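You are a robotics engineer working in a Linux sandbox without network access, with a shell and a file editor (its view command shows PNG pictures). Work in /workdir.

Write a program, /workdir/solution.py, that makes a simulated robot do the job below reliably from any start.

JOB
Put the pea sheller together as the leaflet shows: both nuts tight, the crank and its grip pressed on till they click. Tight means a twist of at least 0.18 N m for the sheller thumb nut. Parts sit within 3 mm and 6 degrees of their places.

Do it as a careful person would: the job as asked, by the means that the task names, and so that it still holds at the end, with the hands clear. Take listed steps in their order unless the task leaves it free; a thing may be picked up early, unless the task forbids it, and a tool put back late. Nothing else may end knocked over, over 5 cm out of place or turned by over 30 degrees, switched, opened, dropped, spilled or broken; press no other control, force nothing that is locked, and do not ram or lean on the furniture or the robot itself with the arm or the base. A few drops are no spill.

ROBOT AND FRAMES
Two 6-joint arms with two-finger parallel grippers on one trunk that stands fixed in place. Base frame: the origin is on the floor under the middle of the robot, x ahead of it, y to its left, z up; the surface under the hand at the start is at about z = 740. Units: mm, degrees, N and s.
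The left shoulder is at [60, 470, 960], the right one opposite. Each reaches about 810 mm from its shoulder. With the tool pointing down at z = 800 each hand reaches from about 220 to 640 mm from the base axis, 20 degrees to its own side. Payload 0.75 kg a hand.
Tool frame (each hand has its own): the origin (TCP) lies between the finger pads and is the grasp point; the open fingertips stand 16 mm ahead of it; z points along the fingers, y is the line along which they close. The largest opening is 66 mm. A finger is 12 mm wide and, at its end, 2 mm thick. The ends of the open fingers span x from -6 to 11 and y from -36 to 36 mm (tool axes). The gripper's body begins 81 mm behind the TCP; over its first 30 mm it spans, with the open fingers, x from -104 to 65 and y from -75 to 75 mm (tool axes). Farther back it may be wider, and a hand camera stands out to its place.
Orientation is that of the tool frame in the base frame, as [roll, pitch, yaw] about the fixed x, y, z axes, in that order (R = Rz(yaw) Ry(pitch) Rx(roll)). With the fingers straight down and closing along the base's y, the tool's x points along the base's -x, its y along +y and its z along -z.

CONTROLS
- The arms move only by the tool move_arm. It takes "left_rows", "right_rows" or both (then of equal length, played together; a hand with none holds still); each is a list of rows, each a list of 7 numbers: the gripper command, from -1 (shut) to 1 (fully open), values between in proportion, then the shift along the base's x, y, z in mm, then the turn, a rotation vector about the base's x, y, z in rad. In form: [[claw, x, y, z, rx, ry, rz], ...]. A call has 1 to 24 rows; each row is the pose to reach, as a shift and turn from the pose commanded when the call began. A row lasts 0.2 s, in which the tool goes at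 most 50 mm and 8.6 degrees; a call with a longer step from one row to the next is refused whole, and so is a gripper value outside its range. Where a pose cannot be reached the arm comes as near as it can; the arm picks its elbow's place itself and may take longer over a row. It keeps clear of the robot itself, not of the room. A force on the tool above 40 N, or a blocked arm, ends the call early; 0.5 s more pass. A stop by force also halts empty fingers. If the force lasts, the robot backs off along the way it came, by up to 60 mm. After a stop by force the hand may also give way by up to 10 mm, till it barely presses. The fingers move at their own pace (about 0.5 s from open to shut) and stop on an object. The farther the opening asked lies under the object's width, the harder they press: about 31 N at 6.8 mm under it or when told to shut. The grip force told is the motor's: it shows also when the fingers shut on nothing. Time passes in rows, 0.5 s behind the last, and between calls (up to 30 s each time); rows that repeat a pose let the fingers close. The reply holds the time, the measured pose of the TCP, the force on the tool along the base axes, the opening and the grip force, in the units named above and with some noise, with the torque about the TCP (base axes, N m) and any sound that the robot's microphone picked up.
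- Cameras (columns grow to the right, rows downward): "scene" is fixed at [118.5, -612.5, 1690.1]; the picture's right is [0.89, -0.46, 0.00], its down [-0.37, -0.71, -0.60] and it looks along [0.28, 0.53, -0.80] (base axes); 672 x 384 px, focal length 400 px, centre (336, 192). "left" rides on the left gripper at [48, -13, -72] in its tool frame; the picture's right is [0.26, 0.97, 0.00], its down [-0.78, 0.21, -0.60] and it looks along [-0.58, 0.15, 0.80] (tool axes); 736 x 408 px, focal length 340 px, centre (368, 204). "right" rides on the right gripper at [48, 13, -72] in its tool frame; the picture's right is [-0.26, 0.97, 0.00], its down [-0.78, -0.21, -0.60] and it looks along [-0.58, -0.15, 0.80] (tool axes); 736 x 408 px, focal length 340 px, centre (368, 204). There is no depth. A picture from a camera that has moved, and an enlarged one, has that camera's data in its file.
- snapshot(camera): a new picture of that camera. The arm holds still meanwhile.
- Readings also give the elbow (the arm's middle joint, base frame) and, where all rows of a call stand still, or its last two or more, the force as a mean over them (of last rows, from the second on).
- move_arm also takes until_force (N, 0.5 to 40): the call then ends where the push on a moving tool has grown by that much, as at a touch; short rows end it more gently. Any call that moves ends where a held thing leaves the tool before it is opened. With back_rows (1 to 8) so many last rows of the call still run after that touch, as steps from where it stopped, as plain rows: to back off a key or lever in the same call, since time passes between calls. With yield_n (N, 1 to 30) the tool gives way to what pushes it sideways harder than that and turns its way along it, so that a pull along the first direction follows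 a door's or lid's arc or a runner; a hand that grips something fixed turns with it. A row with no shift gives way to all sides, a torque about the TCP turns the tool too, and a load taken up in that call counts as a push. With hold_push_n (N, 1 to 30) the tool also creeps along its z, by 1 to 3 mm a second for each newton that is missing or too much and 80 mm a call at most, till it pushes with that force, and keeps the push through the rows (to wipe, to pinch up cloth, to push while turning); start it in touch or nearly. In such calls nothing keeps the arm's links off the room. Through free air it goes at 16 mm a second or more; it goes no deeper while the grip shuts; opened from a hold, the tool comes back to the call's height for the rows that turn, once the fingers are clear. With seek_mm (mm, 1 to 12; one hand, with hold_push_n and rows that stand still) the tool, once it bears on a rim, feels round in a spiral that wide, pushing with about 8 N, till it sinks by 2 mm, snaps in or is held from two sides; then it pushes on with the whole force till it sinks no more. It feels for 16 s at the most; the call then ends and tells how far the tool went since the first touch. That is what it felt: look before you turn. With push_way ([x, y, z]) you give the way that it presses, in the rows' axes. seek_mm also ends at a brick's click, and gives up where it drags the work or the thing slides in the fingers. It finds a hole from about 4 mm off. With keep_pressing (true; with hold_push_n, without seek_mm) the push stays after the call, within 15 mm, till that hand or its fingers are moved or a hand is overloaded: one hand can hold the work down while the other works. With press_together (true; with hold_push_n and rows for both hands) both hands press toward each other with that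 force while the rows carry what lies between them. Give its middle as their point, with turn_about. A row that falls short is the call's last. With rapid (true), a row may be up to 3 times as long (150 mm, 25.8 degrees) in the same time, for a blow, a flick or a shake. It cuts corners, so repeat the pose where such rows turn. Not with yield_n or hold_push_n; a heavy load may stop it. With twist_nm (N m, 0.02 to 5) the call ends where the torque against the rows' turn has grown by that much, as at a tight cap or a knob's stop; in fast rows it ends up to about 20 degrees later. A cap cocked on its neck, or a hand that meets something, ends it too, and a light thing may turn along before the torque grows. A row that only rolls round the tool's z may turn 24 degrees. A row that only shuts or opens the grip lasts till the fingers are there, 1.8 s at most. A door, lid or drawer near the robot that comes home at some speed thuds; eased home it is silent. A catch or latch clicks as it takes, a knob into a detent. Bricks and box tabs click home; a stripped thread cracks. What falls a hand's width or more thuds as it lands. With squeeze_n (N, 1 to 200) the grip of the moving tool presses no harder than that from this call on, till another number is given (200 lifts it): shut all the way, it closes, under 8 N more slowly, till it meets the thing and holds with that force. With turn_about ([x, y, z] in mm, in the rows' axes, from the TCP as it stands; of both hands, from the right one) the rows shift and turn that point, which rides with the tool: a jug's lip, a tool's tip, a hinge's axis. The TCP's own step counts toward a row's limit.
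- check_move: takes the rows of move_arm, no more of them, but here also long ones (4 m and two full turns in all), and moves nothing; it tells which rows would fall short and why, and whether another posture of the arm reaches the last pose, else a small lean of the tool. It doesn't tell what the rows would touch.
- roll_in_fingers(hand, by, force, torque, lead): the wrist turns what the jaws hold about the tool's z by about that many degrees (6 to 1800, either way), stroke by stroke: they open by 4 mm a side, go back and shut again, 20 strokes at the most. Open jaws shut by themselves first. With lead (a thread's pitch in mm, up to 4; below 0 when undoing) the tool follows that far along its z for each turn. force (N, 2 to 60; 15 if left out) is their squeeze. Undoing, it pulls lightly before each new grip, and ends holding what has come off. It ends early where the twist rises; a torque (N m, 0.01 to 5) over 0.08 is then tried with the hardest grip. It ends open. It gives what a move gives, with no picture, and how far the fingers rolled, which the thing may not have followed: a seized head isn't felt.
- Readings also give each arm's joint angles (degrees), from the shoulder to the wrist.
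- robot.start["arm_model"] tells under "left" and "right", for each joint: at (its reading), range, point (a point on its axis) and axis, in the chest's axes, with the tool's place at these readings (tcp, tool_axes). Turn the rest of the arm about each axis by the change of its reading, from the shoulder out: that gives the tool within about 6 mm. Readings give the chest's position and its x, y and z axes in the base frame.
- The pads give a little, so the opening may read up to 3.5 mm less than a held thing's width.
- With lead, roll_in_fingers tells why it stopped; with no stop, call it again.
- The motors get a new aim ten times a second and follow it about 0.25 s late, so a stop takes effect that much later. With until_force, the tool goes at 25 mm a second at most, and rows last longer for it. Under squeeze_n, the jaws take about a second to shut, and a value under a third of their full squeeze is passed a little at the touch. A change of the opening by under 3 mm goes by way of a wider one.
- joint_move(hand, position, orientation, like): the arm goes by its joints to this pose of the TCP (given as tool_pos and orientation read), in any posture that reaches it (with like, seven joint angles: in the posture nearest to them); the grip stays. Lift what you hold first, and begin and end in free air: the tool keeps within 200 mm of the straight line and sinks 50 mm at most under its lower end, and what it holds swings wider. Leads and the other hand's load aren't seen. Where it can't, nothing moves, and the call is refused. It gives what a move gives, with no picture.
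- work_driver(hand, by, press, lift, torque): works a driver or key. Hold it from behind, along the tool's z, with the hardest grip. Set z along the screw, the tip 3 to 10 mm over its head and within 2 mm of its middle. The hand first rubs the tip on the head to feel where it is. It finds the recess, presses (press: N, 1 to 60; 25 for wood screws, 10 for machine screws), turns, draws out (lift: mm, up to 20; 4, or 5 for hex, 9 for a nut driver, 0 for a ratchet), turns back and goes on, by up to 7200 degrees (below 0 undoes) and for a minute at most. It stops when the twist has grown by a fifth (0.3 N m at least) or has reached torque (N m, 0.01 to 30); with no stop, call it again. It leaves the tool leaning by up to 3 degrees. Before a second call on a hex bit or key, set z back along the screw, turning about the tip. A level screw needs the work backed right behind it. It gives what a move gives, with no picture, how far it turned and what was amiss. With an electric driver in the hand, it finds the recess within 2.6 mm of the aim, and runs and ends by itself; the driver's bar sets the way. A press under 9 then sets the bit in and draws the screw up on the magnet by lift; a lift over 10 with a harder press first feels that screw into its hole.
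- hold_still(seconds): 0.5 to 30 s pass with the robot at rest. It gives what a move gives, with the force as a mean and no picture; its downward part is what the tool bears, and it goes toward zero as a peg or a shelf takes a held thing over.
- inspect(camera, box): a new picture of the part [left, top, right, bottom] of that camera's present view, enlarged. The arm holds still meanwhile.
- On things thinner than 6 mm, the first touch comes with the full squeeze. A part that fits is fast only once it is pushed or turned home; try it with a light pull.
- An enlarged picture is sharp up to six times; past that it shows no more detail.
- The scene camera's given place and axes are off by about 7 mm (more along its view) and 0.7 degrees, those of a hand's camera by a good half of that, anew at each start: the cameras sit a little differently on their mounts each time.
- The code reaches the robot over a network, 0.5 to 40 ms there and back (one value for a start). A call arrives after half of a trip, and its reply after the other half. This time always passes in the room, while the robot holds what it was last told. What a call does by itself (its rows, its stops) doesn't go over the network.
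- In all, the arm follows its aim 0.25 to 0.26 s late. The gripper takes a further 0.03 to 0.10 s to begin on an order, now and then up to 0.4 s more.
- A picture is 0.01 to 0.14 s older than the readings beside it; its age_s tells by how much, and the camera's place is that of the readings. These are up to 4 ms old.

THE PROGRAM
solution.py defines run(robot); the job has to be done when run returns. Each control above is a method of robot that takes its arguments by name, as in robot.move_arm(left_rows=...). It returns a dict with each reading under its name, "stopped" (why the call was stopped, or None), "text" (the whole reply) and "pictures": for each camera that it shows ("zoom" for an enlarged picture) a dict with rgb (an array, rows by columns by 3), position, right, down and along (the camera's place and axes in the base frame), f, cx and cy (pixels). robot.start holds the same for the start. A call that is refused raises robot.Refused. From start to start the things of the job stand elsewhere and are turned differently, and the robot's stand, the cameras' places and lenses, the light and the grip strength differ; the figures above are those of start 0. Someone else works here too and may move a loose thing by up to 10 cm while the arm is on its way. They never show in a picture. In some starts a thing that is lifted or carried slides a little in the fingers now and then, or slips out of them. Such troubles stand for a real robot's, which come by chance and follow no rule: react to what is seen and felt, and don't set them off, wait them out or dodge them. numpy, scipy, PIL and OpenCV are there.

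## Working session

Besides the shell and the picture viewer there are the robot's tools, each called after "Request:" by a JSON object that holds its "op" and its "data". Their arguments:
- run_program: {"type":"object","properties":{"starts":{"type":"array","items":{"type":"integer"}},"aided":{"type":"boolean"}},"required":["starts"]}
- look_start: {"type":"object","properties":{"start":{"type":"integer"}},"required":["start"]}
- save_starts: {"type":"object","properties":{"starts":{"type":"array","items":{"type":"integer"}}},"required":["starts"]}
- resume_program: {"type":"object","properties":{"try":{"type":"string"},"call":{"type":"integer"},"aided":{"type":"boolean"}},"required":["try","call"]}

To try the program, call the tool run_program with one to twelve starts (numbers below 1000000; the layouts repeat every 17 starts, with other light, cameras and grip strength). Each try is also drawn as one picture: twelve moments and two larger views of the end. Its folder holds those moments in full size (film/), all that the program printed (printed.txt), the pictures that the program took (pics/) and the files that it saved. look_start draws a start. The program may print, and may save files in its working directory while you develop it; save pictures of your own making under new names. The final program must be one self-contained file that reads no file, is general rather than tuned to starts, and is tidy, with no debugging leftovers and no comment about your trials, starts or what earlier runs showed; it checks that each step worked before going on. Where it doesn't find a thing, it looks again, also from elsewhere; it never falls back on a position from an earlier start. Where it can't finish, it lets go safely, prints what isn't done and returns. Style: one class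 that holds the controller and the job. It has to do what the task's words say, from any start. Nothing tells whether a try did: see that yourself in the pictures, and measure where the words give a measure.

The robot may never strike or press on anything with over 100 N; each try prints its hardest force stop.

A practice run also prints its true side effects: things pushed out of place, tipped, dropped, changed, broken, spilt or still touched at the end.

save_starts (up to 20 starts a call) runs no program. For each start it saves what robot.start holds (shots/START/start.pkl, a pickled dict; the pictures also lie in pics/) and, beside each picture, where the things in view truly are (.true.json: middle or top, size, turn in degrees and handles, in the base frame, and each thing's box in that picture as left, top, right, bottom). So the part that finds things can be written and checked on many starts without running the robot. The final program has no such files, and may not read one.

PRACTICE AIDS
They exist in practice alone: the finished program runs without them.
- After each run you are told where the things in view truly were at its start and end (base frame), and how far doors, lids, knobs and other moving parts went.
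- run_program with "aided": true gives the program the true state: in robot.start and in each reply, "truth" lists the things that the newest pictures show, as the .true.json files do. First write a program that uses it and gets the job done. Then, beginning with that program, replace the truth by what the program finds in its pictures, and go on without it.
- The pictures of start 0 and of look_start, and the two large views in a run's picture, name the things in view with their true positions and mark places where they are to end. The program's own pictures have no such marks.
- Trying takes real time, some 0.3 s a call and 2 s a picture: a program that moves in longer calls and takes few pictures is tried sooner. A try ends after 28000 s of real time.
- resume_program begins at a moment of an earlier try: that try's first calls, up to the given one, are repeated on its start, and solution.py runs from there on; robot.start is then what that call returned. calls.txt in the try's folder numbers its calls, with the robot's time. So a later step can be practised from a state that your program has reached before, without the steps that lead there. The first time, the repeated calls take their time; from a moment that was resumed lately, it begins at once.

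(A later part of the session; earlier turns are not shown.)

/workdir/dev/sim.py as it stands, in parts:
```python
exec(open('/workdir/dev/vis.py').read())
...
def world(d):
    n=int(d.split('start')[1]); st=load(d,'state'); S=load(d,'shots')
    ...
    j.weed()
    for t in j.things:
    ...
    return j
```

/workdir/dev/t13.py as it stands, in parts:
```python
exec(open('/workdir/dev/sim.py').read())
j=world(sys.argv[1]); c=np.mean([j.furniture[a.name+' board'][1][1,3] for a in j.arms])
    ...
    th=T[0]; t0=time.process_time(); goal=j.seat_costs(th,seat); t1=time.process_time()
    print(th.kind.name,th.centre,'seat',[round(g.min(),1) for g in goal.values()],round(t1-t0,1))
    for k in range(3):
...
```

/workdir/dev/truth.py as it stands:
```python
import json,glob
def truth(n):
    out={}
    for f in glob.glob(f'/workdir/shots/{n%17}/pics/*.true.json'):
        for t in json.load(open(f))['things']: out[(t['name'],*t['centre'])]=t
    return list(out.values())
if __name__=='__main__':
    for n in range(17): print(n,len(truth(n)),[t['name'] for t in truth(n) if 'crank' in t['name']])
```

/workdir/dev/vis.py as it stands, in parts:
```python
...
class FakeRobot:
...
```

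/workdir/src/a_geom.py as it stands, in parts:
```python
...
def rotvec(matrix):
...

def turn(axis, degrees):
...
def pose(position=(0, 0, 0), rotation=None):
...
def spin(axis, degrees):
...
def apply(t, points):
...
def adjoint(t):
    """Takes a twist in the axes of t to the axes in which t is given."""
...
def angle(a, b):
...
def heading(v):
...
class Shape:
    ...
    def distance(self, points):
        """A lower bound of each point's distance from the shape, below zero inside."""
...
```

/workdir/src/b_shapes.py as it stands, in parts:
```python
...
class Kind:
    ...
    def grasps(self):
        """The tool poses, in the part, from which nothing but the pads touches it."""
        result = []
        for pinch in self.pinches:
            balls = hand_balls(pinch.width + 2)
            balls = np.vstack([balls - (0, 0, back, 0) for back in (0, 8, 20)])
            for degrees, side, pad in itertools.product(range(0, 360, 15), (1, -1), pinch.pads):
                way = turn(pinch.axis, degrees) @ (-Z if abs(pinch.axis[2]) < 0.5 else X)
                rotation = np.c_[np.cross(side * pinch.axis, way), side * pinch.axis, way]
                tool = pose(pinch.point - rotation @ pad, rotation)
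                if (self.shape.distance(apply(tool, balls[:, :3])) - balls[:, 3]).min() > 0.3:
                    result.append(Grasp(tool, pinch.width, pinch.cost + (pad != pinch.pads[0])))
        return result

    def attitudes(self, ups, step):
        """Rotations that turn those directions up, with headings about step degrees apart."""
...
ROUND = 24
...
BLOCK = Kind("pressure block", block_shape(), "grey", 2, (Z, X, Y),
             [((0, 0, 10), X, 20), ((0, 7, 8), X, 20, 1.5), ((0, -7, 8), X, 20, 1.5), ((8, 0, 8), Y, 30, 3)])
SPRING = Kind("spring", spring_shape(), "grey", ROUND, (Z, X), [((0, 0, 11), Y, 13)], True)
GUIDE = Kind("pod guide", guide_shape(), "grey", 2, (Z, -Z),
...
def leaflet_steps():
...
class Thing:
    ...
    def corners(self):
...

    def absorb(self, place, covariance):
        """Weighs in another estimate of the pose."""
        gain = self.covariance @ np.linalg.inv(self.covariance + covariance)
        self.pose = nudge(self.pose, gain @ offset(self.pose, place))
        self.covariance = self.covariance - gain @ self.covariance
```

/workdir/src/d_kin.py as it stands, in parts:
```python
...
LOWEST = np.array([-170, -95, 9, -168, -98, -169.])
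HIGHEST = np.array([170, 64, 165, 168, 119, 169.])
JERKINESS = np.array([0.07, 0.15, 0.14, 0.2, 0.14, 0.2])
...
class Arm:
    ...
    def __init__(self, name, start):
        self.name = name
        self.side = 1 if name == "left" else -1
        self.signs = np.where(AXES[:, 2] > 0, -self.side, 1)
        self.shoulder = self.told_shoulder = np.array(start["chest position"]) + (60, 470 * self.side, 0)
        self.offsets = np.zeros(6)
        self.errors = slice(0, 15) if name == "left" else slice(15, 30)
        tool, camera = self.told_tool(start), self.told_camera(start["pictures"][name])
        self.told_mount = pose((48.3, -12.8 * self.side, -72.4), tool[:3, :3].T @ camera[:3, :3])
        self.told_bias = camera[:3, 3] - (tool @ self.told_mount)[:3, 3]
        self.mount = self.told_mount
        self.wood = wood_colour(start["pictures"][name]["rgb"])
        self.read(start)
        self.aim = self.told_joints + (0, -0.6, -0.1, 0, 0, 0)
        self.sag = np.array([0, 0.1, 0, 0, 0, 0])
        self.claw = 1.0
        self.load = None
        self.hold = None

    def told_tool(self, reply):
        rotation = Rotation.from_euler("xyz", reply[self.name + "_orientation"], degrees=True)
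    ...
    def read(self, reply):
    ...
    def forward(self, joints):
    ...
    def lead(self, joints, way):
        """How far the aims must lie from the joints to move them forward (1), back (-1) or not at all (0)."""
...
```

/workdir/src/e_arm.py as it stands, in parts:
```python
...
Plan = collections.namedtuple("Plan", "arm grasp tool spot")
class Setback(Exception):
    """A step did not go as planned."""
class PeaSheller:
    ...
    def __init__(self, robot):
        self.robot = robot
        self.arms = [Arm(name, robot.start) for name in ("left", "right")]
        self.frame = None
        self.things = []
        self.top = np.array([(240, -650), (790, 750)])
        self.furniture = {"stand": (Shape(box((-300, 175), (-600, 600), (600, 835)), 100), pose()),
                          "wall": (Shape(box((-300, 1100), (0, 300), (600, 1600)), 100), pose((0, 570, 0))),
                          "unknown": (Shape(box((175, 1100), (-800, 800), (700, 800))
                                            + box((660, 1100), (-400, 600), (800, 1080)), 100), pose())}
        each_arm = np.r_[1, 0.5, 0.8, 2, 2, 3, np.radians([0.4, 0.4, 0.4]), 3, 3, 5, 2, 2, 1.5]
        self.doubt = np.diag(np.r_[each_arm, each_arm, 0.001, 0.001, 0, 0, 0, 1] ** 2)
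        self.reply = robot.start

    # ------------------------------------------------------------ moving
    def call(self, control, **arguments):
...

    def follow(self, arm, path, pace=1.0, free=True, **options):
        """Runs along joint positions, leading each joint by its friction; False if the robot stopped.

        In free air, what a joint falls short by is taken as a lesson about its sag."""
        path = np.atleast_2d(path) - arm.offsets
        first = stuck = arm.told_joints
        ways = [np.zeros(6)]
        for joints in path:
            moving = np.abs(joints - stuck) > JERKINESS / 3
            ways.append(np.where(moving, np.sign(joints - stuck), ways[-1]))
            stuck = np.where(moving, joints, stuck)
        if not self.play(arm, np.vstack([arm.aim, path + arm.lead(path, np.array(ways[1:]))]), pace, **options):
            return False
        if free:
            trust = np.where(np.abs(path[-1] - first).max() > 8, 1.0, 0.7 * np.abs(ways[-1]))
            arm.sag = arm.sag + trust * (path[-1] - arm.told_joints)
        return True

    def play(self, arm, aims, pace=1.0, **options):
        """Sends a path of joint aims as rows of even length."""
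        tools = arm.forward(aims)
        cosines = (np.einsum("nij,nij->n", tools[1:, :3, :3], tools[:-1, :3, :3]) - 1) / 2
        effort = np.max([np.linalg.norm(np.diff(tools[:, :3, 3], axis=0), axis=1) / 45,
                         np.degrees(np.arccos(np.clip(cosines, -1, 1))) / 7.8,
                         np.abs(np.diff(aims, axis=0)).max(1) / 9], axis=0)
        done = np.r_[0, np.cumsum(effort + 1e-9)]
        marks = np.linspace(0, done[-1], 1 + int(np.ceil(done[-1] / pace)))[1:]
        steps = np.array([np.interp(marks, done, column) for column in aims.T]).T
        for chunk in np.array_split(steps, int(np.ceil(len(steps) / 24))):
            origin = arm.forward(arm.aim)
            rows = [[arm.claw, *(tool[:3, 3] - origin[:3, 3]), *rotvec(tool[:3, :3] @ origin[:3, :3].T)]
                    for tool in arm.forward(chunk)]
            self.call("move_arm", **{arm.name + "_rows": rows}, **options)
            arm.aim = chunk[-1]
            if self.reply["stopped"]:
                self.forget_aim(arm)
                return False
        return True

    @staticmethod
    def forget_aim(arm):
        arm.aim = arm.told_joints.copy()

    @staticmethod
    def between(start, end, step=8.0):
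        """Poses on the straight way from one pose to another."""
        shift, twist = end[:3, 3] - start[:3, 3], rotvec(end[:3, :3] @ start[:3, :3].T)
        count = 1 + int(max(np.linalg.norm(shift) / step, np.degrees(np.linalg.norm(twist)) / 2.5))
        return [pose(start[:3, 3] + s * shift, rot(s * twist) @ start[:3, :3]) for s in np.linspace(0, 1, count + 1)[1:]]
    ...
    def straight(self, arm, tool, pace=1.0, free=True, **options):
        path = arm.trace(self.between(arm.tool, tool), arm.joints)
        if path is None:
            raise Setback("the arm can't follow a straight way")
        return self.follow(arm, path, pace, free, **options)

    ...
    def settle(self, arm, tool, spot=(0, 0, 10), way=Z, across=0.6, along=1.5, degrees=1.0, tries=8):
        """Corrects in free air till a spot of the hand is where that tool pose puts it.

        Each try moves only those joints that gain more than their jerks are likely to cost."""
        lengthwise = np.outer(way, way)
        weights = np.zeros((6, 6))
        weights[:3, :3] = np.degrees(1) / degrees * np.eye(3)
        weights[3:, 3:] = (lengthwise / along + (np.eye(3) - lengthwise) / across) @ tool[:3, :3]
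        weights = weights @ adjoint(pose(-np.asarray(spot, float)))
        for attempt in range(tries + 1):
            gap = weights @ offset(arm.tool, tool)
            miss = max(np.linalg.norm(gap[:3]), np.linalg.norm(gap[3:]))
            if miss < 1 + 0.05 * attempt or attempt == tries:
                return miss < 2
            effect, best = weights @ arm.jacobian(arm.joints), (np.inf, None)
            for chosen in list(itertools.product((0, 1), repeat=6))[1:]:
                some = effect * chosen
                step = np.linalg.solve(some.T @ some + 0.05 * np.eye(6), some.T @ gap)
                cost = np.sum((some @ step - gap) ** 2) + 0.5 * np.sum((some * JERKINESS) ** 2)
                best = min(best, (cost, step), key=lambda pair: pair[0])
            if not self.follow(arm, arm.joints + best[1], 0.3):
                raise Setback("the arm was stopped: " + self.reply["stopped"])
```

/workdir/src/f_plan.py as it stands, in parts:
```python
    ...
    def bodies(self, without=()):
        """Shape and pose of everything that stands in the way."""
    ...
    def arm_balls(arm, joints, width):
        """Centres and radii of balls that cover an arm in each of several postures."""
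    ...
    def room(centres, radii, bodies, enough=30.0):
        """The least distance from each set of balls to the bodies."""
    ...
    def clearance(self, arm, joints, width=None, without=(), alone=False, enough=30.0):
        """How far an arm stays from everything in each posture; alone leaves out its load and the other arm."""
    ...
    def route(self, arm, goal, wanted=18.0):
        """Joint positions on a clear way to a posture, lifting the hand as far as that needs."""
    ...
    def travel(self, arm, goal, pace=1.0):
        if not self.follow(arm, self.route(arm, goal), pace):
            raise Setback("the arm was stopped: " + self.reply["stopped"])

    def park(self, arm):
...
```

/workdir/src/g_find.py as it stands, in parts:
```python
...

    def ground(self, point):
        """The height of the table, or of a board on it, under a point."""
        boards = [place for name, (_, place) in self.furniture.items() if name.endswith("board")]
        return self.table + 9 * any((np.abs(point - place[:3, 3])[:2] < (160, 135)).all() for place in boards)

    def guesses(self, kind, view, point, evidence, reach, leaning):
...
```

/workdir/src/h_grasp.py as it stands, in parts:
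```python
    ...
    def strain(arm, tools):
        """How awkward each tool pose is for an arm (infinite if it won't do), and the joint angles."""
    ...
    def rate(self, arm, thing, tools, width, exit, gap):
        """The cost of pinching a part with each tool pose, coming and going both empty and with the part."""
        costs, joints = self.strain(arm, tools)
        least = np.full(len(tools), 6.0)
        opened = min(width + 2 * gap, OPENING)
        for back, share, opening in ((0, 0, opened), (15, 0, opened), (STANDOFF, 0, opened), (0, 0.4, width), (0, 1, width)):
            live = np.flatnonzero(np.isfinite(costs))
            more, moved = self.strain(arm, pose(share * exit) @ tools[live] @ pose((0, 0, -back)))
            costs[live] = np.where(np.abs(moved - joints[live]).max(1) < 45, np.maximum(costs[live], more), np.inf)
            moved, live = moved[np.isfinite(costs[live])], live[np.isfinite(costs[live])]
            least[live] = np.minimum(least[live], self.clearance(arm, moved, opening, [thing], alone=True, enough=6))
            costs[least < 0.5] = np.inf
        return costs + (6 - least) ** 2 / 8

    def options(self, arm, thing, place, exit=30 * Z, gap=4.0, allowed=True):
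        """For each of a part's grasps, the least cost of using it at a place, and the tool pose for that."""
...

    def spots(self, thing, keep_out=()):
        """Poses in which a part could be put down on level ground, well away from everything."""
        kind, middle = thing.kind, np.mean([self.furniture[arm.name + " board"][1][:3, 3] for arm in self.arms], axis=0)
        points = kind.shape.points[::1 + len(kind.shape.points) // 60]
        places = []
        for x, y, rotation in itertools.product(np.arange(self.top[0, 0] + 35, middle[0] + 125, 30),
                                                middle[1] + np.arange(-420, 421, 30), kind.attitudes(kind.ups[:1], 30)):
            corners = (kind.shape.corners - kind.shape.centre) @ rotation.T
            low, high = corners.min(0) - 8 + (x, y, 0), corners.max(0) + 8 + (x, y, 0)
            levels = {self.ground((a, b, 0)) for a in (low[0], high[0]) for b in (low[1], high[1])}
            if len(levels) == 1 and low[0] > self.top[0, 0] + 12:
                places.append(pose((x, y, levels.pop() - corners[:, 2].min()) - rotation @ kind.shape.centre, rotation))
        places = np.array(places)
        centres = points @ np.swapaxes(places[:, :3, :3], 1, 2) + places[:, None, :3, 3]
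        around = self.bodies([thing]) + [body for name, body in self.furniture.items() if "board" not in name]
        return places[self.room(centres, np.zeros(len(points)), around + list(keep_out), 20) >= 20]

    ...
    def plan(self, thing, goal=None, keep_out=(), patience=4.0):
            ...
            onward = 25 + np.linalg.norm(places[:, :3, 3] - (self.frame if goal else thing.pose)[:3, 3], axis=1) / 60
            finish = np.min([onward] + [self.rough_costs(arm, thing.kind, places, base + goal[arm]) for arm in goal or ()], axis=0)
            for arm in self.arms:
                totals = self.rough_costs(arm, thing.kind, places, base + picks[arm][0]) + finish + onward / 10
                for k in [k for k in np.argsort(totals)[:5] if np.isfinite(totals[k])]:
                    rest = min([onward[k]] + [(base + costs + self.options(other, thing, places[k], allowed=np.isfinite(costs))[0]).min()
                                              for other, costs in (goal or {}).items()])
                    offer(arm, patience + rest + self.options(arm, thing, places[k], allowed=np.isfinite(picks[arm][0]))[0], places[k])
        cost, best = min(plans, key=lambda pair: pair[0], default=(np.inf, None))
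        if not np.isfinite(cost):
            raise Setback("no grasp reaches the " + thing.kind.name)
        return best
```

```bash
cd /workdir && python3 - <<'E'
p='/workdir/src/h_grasp.py'; s=open(p).read()
a=s.index('    def spots('); b=s.index('        cost, best = min(plans')
s=s[:a]+'''    def spots(self, thing, up, keep_out=()):
        """Some poses in which a part could be put down on level ground, clear of everything; most near the frame."""
        shape, middle = thing.shape, np.mean([self.furniture[arm.name + " board"][1][:3, 3] for arm in self.arms], axis=0)
        random = np.random.default_rng(round(self.reply["t"]))
        rotations = random.choice(thing.kind.attitudes([up], 15), 3000)
        centres = np.c_[random.uniform(self.top[0, 0] + 35, middle[0] + 125, 3000),
                        middle[1] + 430 * random.uniform(-1, 1, 3000) * random.uniform(0.3, 1, 3000), np.zeros(3000)]
        points = (shape.points[::1 + len(shape.points) // 60] - shape.centre) @ np.swapaxes(rotations, 1, 2) + centres[:, None]
        levels = self.ground(np.concatenate([points + (x, y, 0) for x in (-7, 7) for y in (-7, 7)], 1))
        lift = np.outer(levels[:, 0] - ((shape.corners - shape.centre) @ up).min(), Z)
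        around = self.bodies([thing]) + [body for name, body in self.furniture.items() if "board" not in name]
        free = ((np.ptp(levels, axis=1) == 0) & (points[..., 0].min(1) > self.top[0, 0] + 20)
                & (self.room(points + lift[:, None], np.zeros(points.shape[1]), around + list(keep_out), 16) >= 16))
        return np.array([pose(centre - rotation @ shape.centre, rotation)
                         for centre, rotation in zip((centres + lift)[free], rotations[free])][:2000 // max(len(thing.kind.twins), 4)])

    def rough_costs(self, arm, kind, places, costs):
        """For each place, the least of costs plus strain over the grasps, with no regard to clearance."""
        tools = np.array([grasp.tool for grasp in kind.grasps])
        upright = (places[0] @ kind.twins @ tools[:, None])[..., 2, 2].min(1) < -0.6
        least = np.full(len(places), np.inf)
        for k in [k for k in np.argsort(costs) if upright[k] and np.isfinite(costs[k])][:50]:
            least = np.minimum(least, costs[k] + self.strain(arm, places[:, None] @ kind.twins @ tools[k])[0].min(1))
        return least

    def plan(self, thing, goal=None, keep_out=(), patience=4.0):
        """The next move of a part: arm, grasp, tool pose to take it, and a spot to put it down, if any.

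        Goal holds the costs at the seat.  The part is put down on the way only if that saves more than patience."""
        kind, goal, plans = thing.kind, goal or {}, []
        base = np.array([grasp.cost for grasp in kind.grasps])
        picks = {arm: self.options(arm, thing, thing.pose) for arm in self.arms}
        righting = np.array([(kind.twins @ grasp.tool)[:, :3, 2] @ kind.ups[0] for grasp in kind.grasps]).min(1) < -0.7

        def offer(arm, costs, spot=None):
            totals = base + picks[arm][0] + costs
            plans.append((totals.min(), Plan(arm, kind.grasps[totals.argmin()], picks[arm][1][totals.argmin()], spot)))

        for arm in goal:
            offer(arm, goal[arm])
        lying = max(kind.ups, key=lambda up: ((thing.pose @ kind.twins)[:, 2, :3] @ up).max())
        for up in (kind.ups[0], lying):
            places = self.spots(thing, up, keep_out) if all(cost > patience + 4 + 12 * (up is lying) * len(plans[2:]) for cost, _ in plans) else ()
            if len(places) == 0:
                continue
            handy = np.min([self.rough_costs(arm, kind, places, np.where(righting, base, np.inf))
                            for arm in self.arms if not goal or np.isfinite(goal[arm]).any()] + [np.full(len(places), 15)], axis=0)
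            onward = 14 + handy + np.linalg.norm(places[:, :3, 3] - (self.frame if goal else thing.pose)[:3, 3], axis=1) / 60
            finish = np.min([onward] + [self.rough_costs(arm, kind, places, base + goal[arm]) for arm in goal], axis=0)
            for arm in self.arms:
                totals = self.rough_costs(arm, kind, places, base + picks[arm][0]) + finish + onward / 10
                for k in [k for k in np.argsort(totals)[:8] if np.isfinite(totals[k])]:
                    rest = min([onward[k]] + [(base + costs + self.options(other, thing, places[k], allowed=np.isfinite(costs))[0]).min()
                                              for other, costs in goal.items()])
                    offer(arm, patience + rest + self.options(arm, thing, places[k], allowed=np.isfinite(picks[arm][0]))[0], places[k])
            if lying is kind.ups[0]:
                break
'''+s[b:]
s=s.replace('''            places = self.spots(thing, up, keep_out) if all(cost > patience + 4 + 12 * (up is lying) * len(plans[2:]) for cost, _ in plans) else ()
            if len(places) == 0:
                continue
''','''            if any(cost < patience + (4 if up is kind.ups[0] else 16) for cost, _ in plans):
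                break
            places = self.spots(thing, up, keep_out)
''')
s=s.replace('''        for up in (kind.ups[0], lying):
''','''        for up in (kind.ups[0], lying)[:1 + (lying is not kind.ups[0])]:
''').replace('''            if lying is kind.ups[0]:
                break
''','')
open(p,'w').write(s)
p='/workdir/src/g_find.py'; s=open(p).read()
s=s.replace('''    def ground(self, point):
        """The height of the table, or of a board on it, under a point."""
        boards = [place for name, (_, place) in self.furniture.items() if name.endswith("board")]
        return self.table + 9 * any((np.abs(point - place[:3, 3])[:2] < (160, 135)).all() for place in boards)
''','''    def ground(self, points):
        """The height of the table, or of a board on it, under points."""
        boards = [place for name, (_, place) in self.furniture.items() if name.endswith("board")]
        return self.table + 9 * sum((np.abs(points - place[:3, 3])[..., :2] < (160, 135)).all(-1) for place in boards)
''')
open(p,'w').write(s)
p='/workdir/src/b_shapes.py'; s=open(p).read()
s=s.replace('''                if (self.shape.distance(apply(tool, balls[:, :3])) - balls[:, 3]).min() > 0.3:
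''','''                if (not any(np.abs(self.twins @ tool - grasp.tool).max((1, 2)).min() < 0.01 for grasp in result)
                        and (self.shape.distance(apply(tool, balls[:, :3])) - balls[:, 3]).min() > 0.3):
''')
open(p,'w').write(s)
E
sed -i 's/round(g.min(),1)/round(float(g.min()),1)/' dev/t13.py
python3 dev/t13.py runs/014_start3 | cut -c1-170; python3 dev/t13.py runs/014_start8 | cut -c1-170
```

```text
[375.    85.   739.71]
white pea catcher [ 345.98 -384.66  760.86] seat [0.3, 1.7] 0.5
     right pad [ 0.  27.6 20. ] way [ 0.26  0.   -0.97] w 2.8 picktilt 10 seatcost 4.0 spot None 0.1
yellow hull catcher [ 466.97 -153.07  763.51] seat [1.6, inf] 0.4
     right pad [41.1  0.  20. ] way [ 0.    0.5  -0.87] w 2.8 picktilt 30 seatcost inf spot (array([538.78, -17.24, 739.71]), 120) 1.0
     left pad [ 0.  27.6 20. ] way [ 0.71  0.   -0.71] w 2.8 picktilt 45 seatcost inf spot (array([439.45, 288.  , 748.71]), 0) 1.3
     left pad [ 0.  27.6 20. ] way [ 0.  0. -1.] w 2.8 picktilt 0 seatcost 1.6 spot None 0.1
bearing fork [564.56 193.63 754.84] seat [0.4, inf] 1.2
     left pad [ 0.  10.3 40. ] way [ 0.   -0.97  0.26] w 20 picktilt 15 seatcost inf spot (array([405.19, 265.15, 763.71]), 150) 1.4
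     left pad [ 0.  10.3 40. ] way [ 0.   -0.71 -0.71] w 20 picktilt 45 seatcost 2.1 spot None 0.1
bearing fork [675.39 393.83 764.94] seat [0.4, 0.9] 0.5
     left pad [ 8.  0. 40.] way [ 0.5   0.   -0.87] w 30 picktilt 34 seatcost inf spot (array([424.55, 198.26, 739.71]), 105) 1.6
     left pad [ 0.  10.3 40. ] way [ 0.  0. -1.] w 20 picktilt 0 seatcost 0.9 spot None 0.1
green roller [613.47 387.29 765.79] seat [0.9, 2.0] 1.9
     left pad [0. 0. 0.] way [-0.97  0.   -0.26] w 30 picktilt 24 seatcost 1.3 spot None 0.2
cream roller [544.41 397.66 765.85] seat [0.3, 1.0] 2.2
     left pad [0. 0. 0.] way [-1.  0. -0.] w 30 picktilt 5 seatcost 0.3 spot None 0.3
pressure block [426.29 346.17 762.44] seat [0.3, inf] 0.6
     left pad [ 0.   0.  12.5] way [ 0.  0. -1.] w 20 picktilt 6 seatcost 0.3 spot None 0.1
pressure block [312.76 295.59 751.79] seat [0.3, 0.9] 0.3
     left pad [ 0.   0.  12.5] way [ 0.  0. -1.] w 20 picktilt 0 seatcost 0.3 spot None 0.1
spring [468.72 202.5  748.47] seat [0.6, inf] 0.5
     left pad [ 0.  0. 11.] way [ 0.  0. -1.] w 13 picktilt 5 seatcost 1.1 spot None 0.3
spring [325.7  213.58 748.52] seat [0.6, 1.4] 0.6
     left pad [ 0.  0. 11.] way [ 0.  0. -1.] w 13 picktilt 5 seatcost 1.1 spot None 0.2
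pod guide [361.39 -69.83 760.19] seat [0.0, 1.6] 0.7
     right pad [23.6  0.  24. ] way [ 0.    0.26 -0.97] w 2.8 picktilt 16 seatcost 1.7 spot None 0.1
pod guide [ 594.53 -331.59  763.22] seat [0.5, 5.9] 0.2
     right pad [23.6  0.  24. ] way [ 0.    0.5  -0.87] w 2.8 picktilt 31 seatcost 6.7 spot None 1.7
bridge [ 456.95 -363.3   753.93] seat [0.3, 1.1] 0.4
     right pad [ 0.  0. 17.] way [-0.5   0.   -0.87] w 10.8 picktilt 31 seatcost 1.1 spot None 0.1
thumb nut [347.17 103.8  748.24] seat [0.1, inf] 0.1
    no grasp reaches the thumb nut
none thumb nut
crank [458.19 -34.99 754.16] seat [inf, 1.1] 0.5
     right pad [ 0.  0. 13.] way [-0.26  0.   -0.97] w 24 picktilt 15 seatcost inf spot (array([ 373.29, -201.28,  748.71]), 90) 0.7
     right pad [ 0.  0. 13.] way [ 0.71  0.   -0.71] w 24 picktilt 45 seatcost 2.0 spot None 0.1
crank grip [ 538.51 -231.74  768.76] seat [inf, 1.1] 0.3
     right pad [ 0.  0. 31.] way [-0.71  0.   -0.71] w 22 picktilt 46 seatcost 2.0 spot None 0.1
[375.    30.   739.95]
white pea catcher [ 368.04 -258.31  763.98] seat [0.3, 0.8] 0.4
     right pad [ 0.  27.6 20. ] way [ 0.  0. -1.] w 2.8 picktilt 1 seatcost 1.1 spot None 0.1
yellow hull catcher [ 469.82 -246.43  764.07] seat [3.7, inf] 0.3
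     right pad [ 0.  27.6 20. ] way [ 0.5   0.   -0.87] w 2.8 picktilt 30 seatcost inf spot (array([522.85, -12.22, 739.95]), 90) 0.9
     left pad [ 0.  27.6 20. ] way [-0.5   0.   -0.87] w 2.8 picktilt 30 seatcost inf spot (array([392.48, 204.7 , 748.95]), 0) 1.2
     left pad [ 0.  27.6 20. ] way [ 0.26  0.   -0.97] w 2.8 picktilt 15 seatcost 5.5 spot None 0.1
bearing fork [588.36 438.99 750.46] seat [0.4, 4.6] 1.1
     left pad [ 8.  0. 40.] way [-1.  0. -0.] w 30 picktilt 1 seatcost inf spot (array([379.26, 143.81, 758.95]), -105) 1.3
     left pad [ 8.  0. 40.] way [-0.71  0.   -0.71] w 30 picktilt 45 seatcost inf spot (array([458.63, 161.77, 748.95]), 105) 1.2
     left pad [ 0.  10.3 40. ] way [ 0.  0. -1.] w 20 picktilt 0 seatcost 0.4 spot None 0.1
bearing fork [349.25  80.39 764.39] seat [1.2, 0.4] 0.4
    no grasp reaches the bearing fork
green roller [617.55 272.53 766.03] seat [0.9, 1.0] 1.8
     left pad [0. 0. 0.] way [-0.97  0.    0.26] w 30 picktilt 22 seatcost 1.3 spot None 0.2
cream roller [553.71 283.3  765.95] seat [0.3, 0.5] 2.0
     left pad [0. 0. 0.] way [-1.  0. -0.] w 30 picktilt 13 seatcost 0.3 spot None 0.2
pressure block [729.8  275.65 752.14] seat [0.3, 5.0] 0.6
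    no grasp reaches the pressure block
pressure block [495.25 118.03 757.35] seat [1.3, 0.3] 0.3
     left pad [ 0.   -1.25 12.17] way [ 0.    0.5  -0.87] w 20 picktilt 14 seatcost 2.2 spot None 0.1
spring [308.33  79.85 748.91] seat [0.6, 6.3] 0.5
    no grasp reaches the spring
spring [596.71 114.2  746.57] seat [1.8, 0.6] 0.5
    no grasp reaches the spring
pod guide [ 529.75 -145.98  754.67] seat [0.0, 0.2] 0.7
     right pad [ 0.  0. 21.] way [ 0.    0.26 -0.97] w 50 picktilt 15 seatcost 0.4 spot None 0.1
pod guide [ 525.76 -522.07  754.68] seat [0.7, 2.1] 0.2
     right pad [ 0.  0. 21.] way [ 0.    0.26 -0.97] w 50 picktilt 15 seatcost 3.8 spot None 0.1
bridge [ 382.32 -422.91  760.95] seat [0.3, 0.5] 0.4
     right pad [ 0.  0. 17.] way [-0.26  0.   -0.97] w 10.8 picktilt 15 seatcost 0.5 spot None 0.1
thumb nut [668.68  84.25 748.42] seat [0.1, inf] 0.1
    no grasp reaches the thumb nut
thumb nut [474.25 283.48 757.5 ] seat [inf, 0.5] 0.0
     left pad [ 0.75  0.   12.6 ] way [-0.5   0.   -0.87] w 26 picktilt 29 seatcost inf spot (array([ 326.82, -140.04,  739.95]), 0) 0.8
     right pad [-2.   0.  10.8] way [ 0.  0. -1.] w 26 picktilt 0 seatcost 0.5 spot None 0.2
crank [ 370.5  -168.45  759.82] seat [inf, 1.1] 0.4
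     right pad [ 0.  0. 13.] way [ 0.71  0.   -0.71] w 24 picktilt 37 seatcost 2.0 spot None 0.1
crank grip [ 442.29 -447.27  769.04] seat [inf, 1.1] 0.2
     right pad [ 0.  0. 31.] way [-0.71  0.   -0.71] w 22 picktilt 45 seatcost 2.0 spot None 0.2
```

```bash
cd /workdir && cat > dev/t14.py <<'E'
exec(open('/workdir/dev/sim.py').read())
j=world(sys.argv[1]); j.frame=pose((375,30,j.table),turn(Z,-90))
for th in j.things:
    if th.centre[0]<590 or th.shape.radius>45: continue
    print(th.kind.name,th.centre,'x',th.pose[:3,0],'z',th.pose[:3,2],'low',th.corners[:,2].min()-j.table)
    for arm in j.arms:
        G=th.kind.grasps; tools=(th.pose@th.kind.twins@np.array([g.tool for g in G])[:,None]); W=np.repeat([g.width for g in G],tools.shape[1]); tools=tools.reshape(-1,4,4)
        c,q=j.strain(arm,tools); ok=np.flatnonzero(np.isfinite(c)); print('  ',arm.name,len(ok))
        for k in ok[np.argsort(c[ok])][:6]:
            cen,rad=j.arm_balls(arm,q[k][None],W[k]+8)
            d={n:round(float(j.room(cen,rad,[b])[0]),1) for n,b in [*j.furniture.items(),*[(t.kind.name,(t.shape,t.pose)) for t in j.things if t is not th]]}
            print('     ',round(c[k],1),round(angle(tools[k][:3,2],-Z)),q[k].round(),round((cen[0,:,2]-rad).min()-j.table,1),{n:v for n,v in d.items() if v<6},j.rate(arm,th,tools[k][None],W[k],30*Z,4))
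E
python3 dev/t14.py runs/014_start8 | cut -c1-170
```

```text
pressure block [729.8  275.65 752.14] x [0.87 0.49 0.01] z [-0.01 -0.    1.  ] low 0.04780474900712761
   left 0
   right 0
thumb nut [668.68  84.25 748.42] x [ 1.    0.06 -0.  ] z [ 0.   -0.01  1.  ] low -2.012042500609823e-05
   left 0
   right 0
spring [596.71 114.2  746.57] x [-0.01 -0.02  1.  ] z [-0.05  1.    0.02] low -0.00014108044683780463
   left 128
      2.3 33 [-36.  54.  69.  16.  25.  43.] -2.5 {'left board': 1.0} [inf]
      2.3 33 [ -36.   54.   69.   16.   25. -137.] -2.1 {'left board': 3.9} [inf]
      2.3 33 [ -35.   54.   70.   16.   24. -136.] -2.0 {'left board': 1.5} [inf]
      2.3 33 [-36.  55.  68.  16.  25.  43.] -4.6 {'left board': -0.6} [inf]
      2.3 33 [-36.  55.  68.  16.  26.  43.] -2.6 {'left board': 3.5} [inf]
      2.4 33 [ -36.   55.   69.   16.   25. -137.] -4.2 {'left board': 2.6} [inf]
   right 0
```

```bash
cd /workdir && python3 - <<'E'
exec(open('/workdir/dev/vis.py').read())
st=FakeRobot(8).start
for jn in st['arm_model']['left']['joints'] if 'joints' in st['arm_model']['left'] else st['arm_model']['left'].items(): print(jn)
for n in range(17):
    ch=np.array(FakeRobot(n).start['chest position']); out=[]
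    for t in truth(n):
        d=min(np.hypot(t['centre'][0]-ch[0]-60,t['centre'][1]-ch[1]-470*s) for s in (1,-1))
        if d>590 and 'frame' not in t['name']: out.append((t['name'].split()[-1],int(d),[int(v) for v in t['centre'][:2]],t['tilt']))
    print(n,ch,out)
E
```

```text
('at', [56.04, 36.36, 0.0, 52.28, 0.05, 92.23, 55.86])
('range', [[-175.0, 175.0], [-104.0, 70.0], [0.0, 0.0], [2.0, 178.0], [-175.0, 175.0], [-105.0, 126.0], [-175.0, 175.0]])
('point', [[60.0, 470.0, -48.1], [60.0, 470.0, 0.0], [60.0, 470.0, 0.0], [186.1, 282.7, 206.3], [297.8, 116.9, 211.0], [353.7, 33.9, 213.4], [352.7, 35.2, 108.7]])
('axis', [[0.0, 0.0, -1.0], [0.8295, 0.5586, 0.0], [0.0, 0.0, 0.0], [0.8295, 0.5586, 0.0], [-0.5584, 0.8292, -0.0237], [0.8295, 0.5586, -0.0009], [0.0092, -0.0122, 0.9999]])
('slides', [False, False, False, False, False, False, False])
('tcp', [351.9, 36.4, 13.7])
('tool_axes', [[-1.0, 0.0024, 0.0085], [0.0025, 0.9999, 0.0121], [-0.0084, 0.0122, -0.9999]])
0 [ -0.   -0.1 960. ] [('catcher', 643, [557, 61], 0)]
1 [ -0.   -0.1 960. ] [('guide', 608, [565, -130], 0), ('nut', 634, [689, 390], 0)]
2 [  0.    0.  959.9] [('guide', 591, [616, -267], 0)]
3 [ -0.1   0.1 960. ] [('fork', 622, [677, 385], 0)]
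4 [ -0.    0.  959.9] []
5 [  0.1   0.  960.1] []
6 [  0.1   0.1 960. ] [('spring', 608, [571, -139], 0), ('nut', 592, [511, 86], 0)]
7 [  0.    0.2 960. ] [('block', 665, [625, 119], 31), ('guide', 602, [563, -138], 0)]
8 [  0.1   0.1 960.1] [('block', 702, [736, 279], 0), ('spring', 640, [596, 119], 90), ('nut', 716, [668, 90], 0)]
9 [ -0.1   0.  960. ] [('spring', 644, [698, 379], 0), ('fork', 687, [664, 141], 0), ('guide', 604, [615, -230], 0)]
10 [  0.1   0.  960.1] [('fork', 682, [738, 395], 0), ('spring', 613, [605, 188], 0), ('guide', 626, [615, -180], 0), ('nut', 654, [624, 138], 0)]
11 [ -0.    0.2 960.1] [('guide', 616, [620, -212], 0), ('nut', 597, [559, 142], 0)]
12 [ -0.1   0.  960. ] []
13 [ -0.2   0.1 960.1] [('fork', 618, [594, 159], 0), ('guide', 604, [615, -230], 0)]
14 [  0.    0.2 960.3] [('guide', 622, [545, -80], 0), ('guide', 678, [615, -80], 0)]
15 [  0.1   0.2 960.1] [('guide', 616, [567, 119], 0), ('guide', 608, [565, -130], 0)]
16 [ -0.  -0. 960.] [('nut', 626, [655, 273], 0)]
```

```bash
cd /workdir && python3 - <<'E'
p='/workdir/src/d_kin.py'; s=open(p).read()
s=s.replace('HIGHEST = np.array([170, 64,','HIGHEST = np.array([170, 69,'); open(p,'w').write(s)
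p='/workdir/src/b_shapes.py'; s=open(p).read()
s=s.replace('''((0, -7, 8), X, 20, 1.5), ((8, 0, 8), Y, 30, 3)])''','''((8, 0, 8), Y, 30, 3),
              *(((0, 0, 20.5), turn(Z, a) @ X, 7, 5, ((3.5, 0, 13.5),)) for a in (30, 60, 120, 150))])''')
s=s.replace('''[((0, 0, 11), Y, 13)], True)''','''[((0, 0, 11), Y, 13, 0, ((3.5, 0, 10), (3.5, 0, 12.5), (3.5, 0, 14)))], True)''')
s=s.replace('pinch.cost + (pad != pinch.pads[0])','pinch.cost + pinch.pads.index(pad) ** 2')
s=s.replace('''    def absorb(self''','''    def square(self):
        """Turns the pose of a round part about its axis so that its y lies level."""
        if self.kind.order == ROUND and abs(self.pose[2, 2]) < 0.99:
            roll = spin(Z, heading(self.pose[2, :2]))
            self.pose, self.covariance = self.pose @ roll, adjoint(roll.T) @ self.covariance @ adjoint(roll.T).T

    def absorb(self''')
open(p,'w').write(s)
p='/workdir/src/h_grasp.py'; s=open(p).read()
s=s.replace('''        kind, goal, plans = thing.kind, goal or {}, []
''','''        thing.square()
        kind, goal, plans = thing.kind, goal or {}, []
''')
s=s.replace('costs[least < 0.5] = np.inf','costs[least < 0] = np.inf').replace('(6 - least) ** 2 / 8','(6 - least) ** 3 / 30')
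open(p,'w').write(s)

p='/workdir/src/e_arm.py'; s=open(p).read()
a=s.index('    def follow('); b=s.index('    @staticmethod\n    def between')
s=s[:a]+'''    def follow(self, arm, path, pace=1.0, free=True, **options):
        """Runs along joint positions.  In free air, what a joint falls short by is a lesson about its sag."""
        path, first = np.atleast_2d(path), arm.joints
        aims, moved = arm.aims(path)
        self.play({arm: aims}, pace, **options)
        if free:
            arm.sag = arm.sag + np.where(np.abs(path[-1] - first).max() > 8, 1.0, 0.7 * moved) * (path[-1] - arm.joints)

    def play(self, paths, pace=1.0, **options):
        """Sends paths of joint aims, one for each arm named, as rows of even length."""
        paths = {arm: np.vstack([arm.aim, aims]) for arm, aims in paths.items()}
        efforts = []
        for arm, aims in paths.items():
            tools = arm.forward(aims)
            cosines = (np.einsum("nij,nij->n", tools[1:, :3, :3], tools[:-1, :3, :3]) - 1) / 2
            efforts += [np.linalg.norm(np.diff(tools[:, :3, 3], axis=0), axis=1) / 45,
                        np.degrees(np.arccos(np.clip(cosines, -1, 1))) / 7.8, np.abs(np.diff(aims, axis=0)).max(1) / 9]
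        done = np.r_[0, np.cumsum(np.max(efforts, axis=0) + 1e-9)]
        marks = np.linspace(0, done[-1], 1 + int(np.ceil(done[-1] / pace)))[1:]
        for chunk in np.array_split(marks, int(np.ceil(len(marks) / 24))):
            rows = {}
            for arm, aims in paths.items():
                steps = np.array([np.interp(chunk, done, column) for column in aims.T]).T
                origin, arm.aim = arm.forward(arm.aim), steps[-1]
                rows[arm.name + "_rows"] = [[arm.claw, *(tool[:3, 3] - origin[:3, 3]), *rotvec(tool[:3, :3] @ origin[:3, :3].T)]
                                            for tool in arm.forward(steps)]
            if self.call("move_arm", **rows, **options)["stopped"]:
                for arm in paths:
                    arm.aim = arm.told_joints.copy()
                raise Setback("the arm was stopped: " + self.reply["stopped"])

    def relax(self, *arms):
        """Takes all push off the hands, so that they stay put when they let go."""
        self.play({arm: arm.told_joints + arm.lead(arm.told_joints, 0) for arm in arms}, 0.3)

'''+s[b:]
s=s.replace('''        return self.follow(arm, path, pace, free, **options)''','''        self.follow(arm, path, pace, free, **options)''')
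s=s.replace('''            if not self.follow(arm, arm.joints + best[1], 0.3):
                raise Setback("the arm was stopped: " + self.reply["stopped"])
''','''            self.follow(arm, arm.joints + best[1], 0.3)
''')
s=s.replace('''        self.reply = robot.start
''','''        self.steps = leaflet_steps()
        self.reply = robot.start
''')
open(p,'w').write(s)
p='/workdir/src/f_plan.py'; s=open(p).read()
s=s.replace('''        if not self.follow(arm, self.route(arm, goal), pace):
            raise Setback("the arm was stopped: " + self.reply["stopped"])
''','''        self.follow(arm, self.route(arm, goal), pace)
''')
open(p,'w').write(s)
p='/workdir/src/d_kin.py'; s=open(p).read()
s=s.replace('''    @staticmethod
    def slack''','''    def aims(self, path):
        """The aims that lead the joints along a path, and which joints they move."""
        stuck, ways = self.joints, [np.zeros(6)]
        for joints in path:
            moving = np.abs(joints - stuck) > JERKINESS / 3
            ways.append(np.where(moving, np.sign(joints - stuck), ways[-1]))
            stuck = np.where(moving, joints, stuck)
        return path - self.offsets + self.lead(path, np.array(ways[1:])), np.abs(ways[-1])

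    @staticmethod
    def slack''')
s=s.replace('''        self.hold = None
''','''        self.hold = None
        self.pinched = None
''')
open(p,'w').write(s)
E
python3 dev/t13.py runs/014_start8 | cut -c1-170 | grep -A3 -E "^(press|spring|thumb)"
```

```text
pressure block [729.8  275.65 752.14] seat [0.1, 4.0] 1.1
     left pad [ 0.88 -1.52 23.53] way [-0.25  0.43 -0.87] w 7 picktilt 30 seatcost inf spot (array([406.89, 185.3 , 748.95]), 90) 1.6
     left pad [ 0.   0.  12.5] way [ 0.  0. -1.] w 20 picktilt 0 seatcost 0.1 spot None 0.2
pressure block [495.25 118.03 757.35] seat [0.7, 0.1] 0.3
     left pad [ 0.   -1.25 12.17] way [ 0.    0.5  -0.87] w 20 picktilt 14 seatcost 2.0 spot None 0.1
spring [308.33  79.85 748.91] seat [0.4, 5.5] 1.0
    no grasp reaches the spring
spring [596.71 114.2  746.57] seat [1.1, 0.4] 1.0
     left pad [ 2.17  0.   12.25] way [-0.87  0.   -0.5 ] w 13 picktilt 29 seatcost 5.9 spot None 3.5
pod guide [ 529.75 -145.98  754.67] seat [0.0, 0.0] 0.9
     right pad [ 0.  0. 21.] way [ 0.    0.26 -0.97] w 50 picktilt 15 seatcost 0.2 spot None 0.1
--
thumb nut [668.68  84.25 748.42] seat [0.0, inf] 0.1
     left pad [ 1.06  0.   12.36] way [-0.71  0.   -0.71] w 26 picktilt 45 seatcost inf spot (array([406.67, 192.  , 748.95]), 0) 0.7
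     left pad [-2.   0.  10.8] way [ 0.  0. -1.] w 26 picktilt 0 seatcost 0.0 spot None 0.1
thumb nut [474.25 283.48 757.5 ] seat [inf, 0.4] 0.0
     left pad [ 0.75  0.   12.6 ] way [-0.5   0.   -0.87] w 26 picktilt 29 seatcost inf spot (array([ 326.82, -140.04,  739.95]), 0) 0.9
     right pad [-2.   0.  10.8] way [ 0.  0. -1.] w 26 picktilt 0 seatcost 0.4 spot None 0.2
crank [ 370.5  -168.45  759.82] seat [inf, 1.1] 0.5
```

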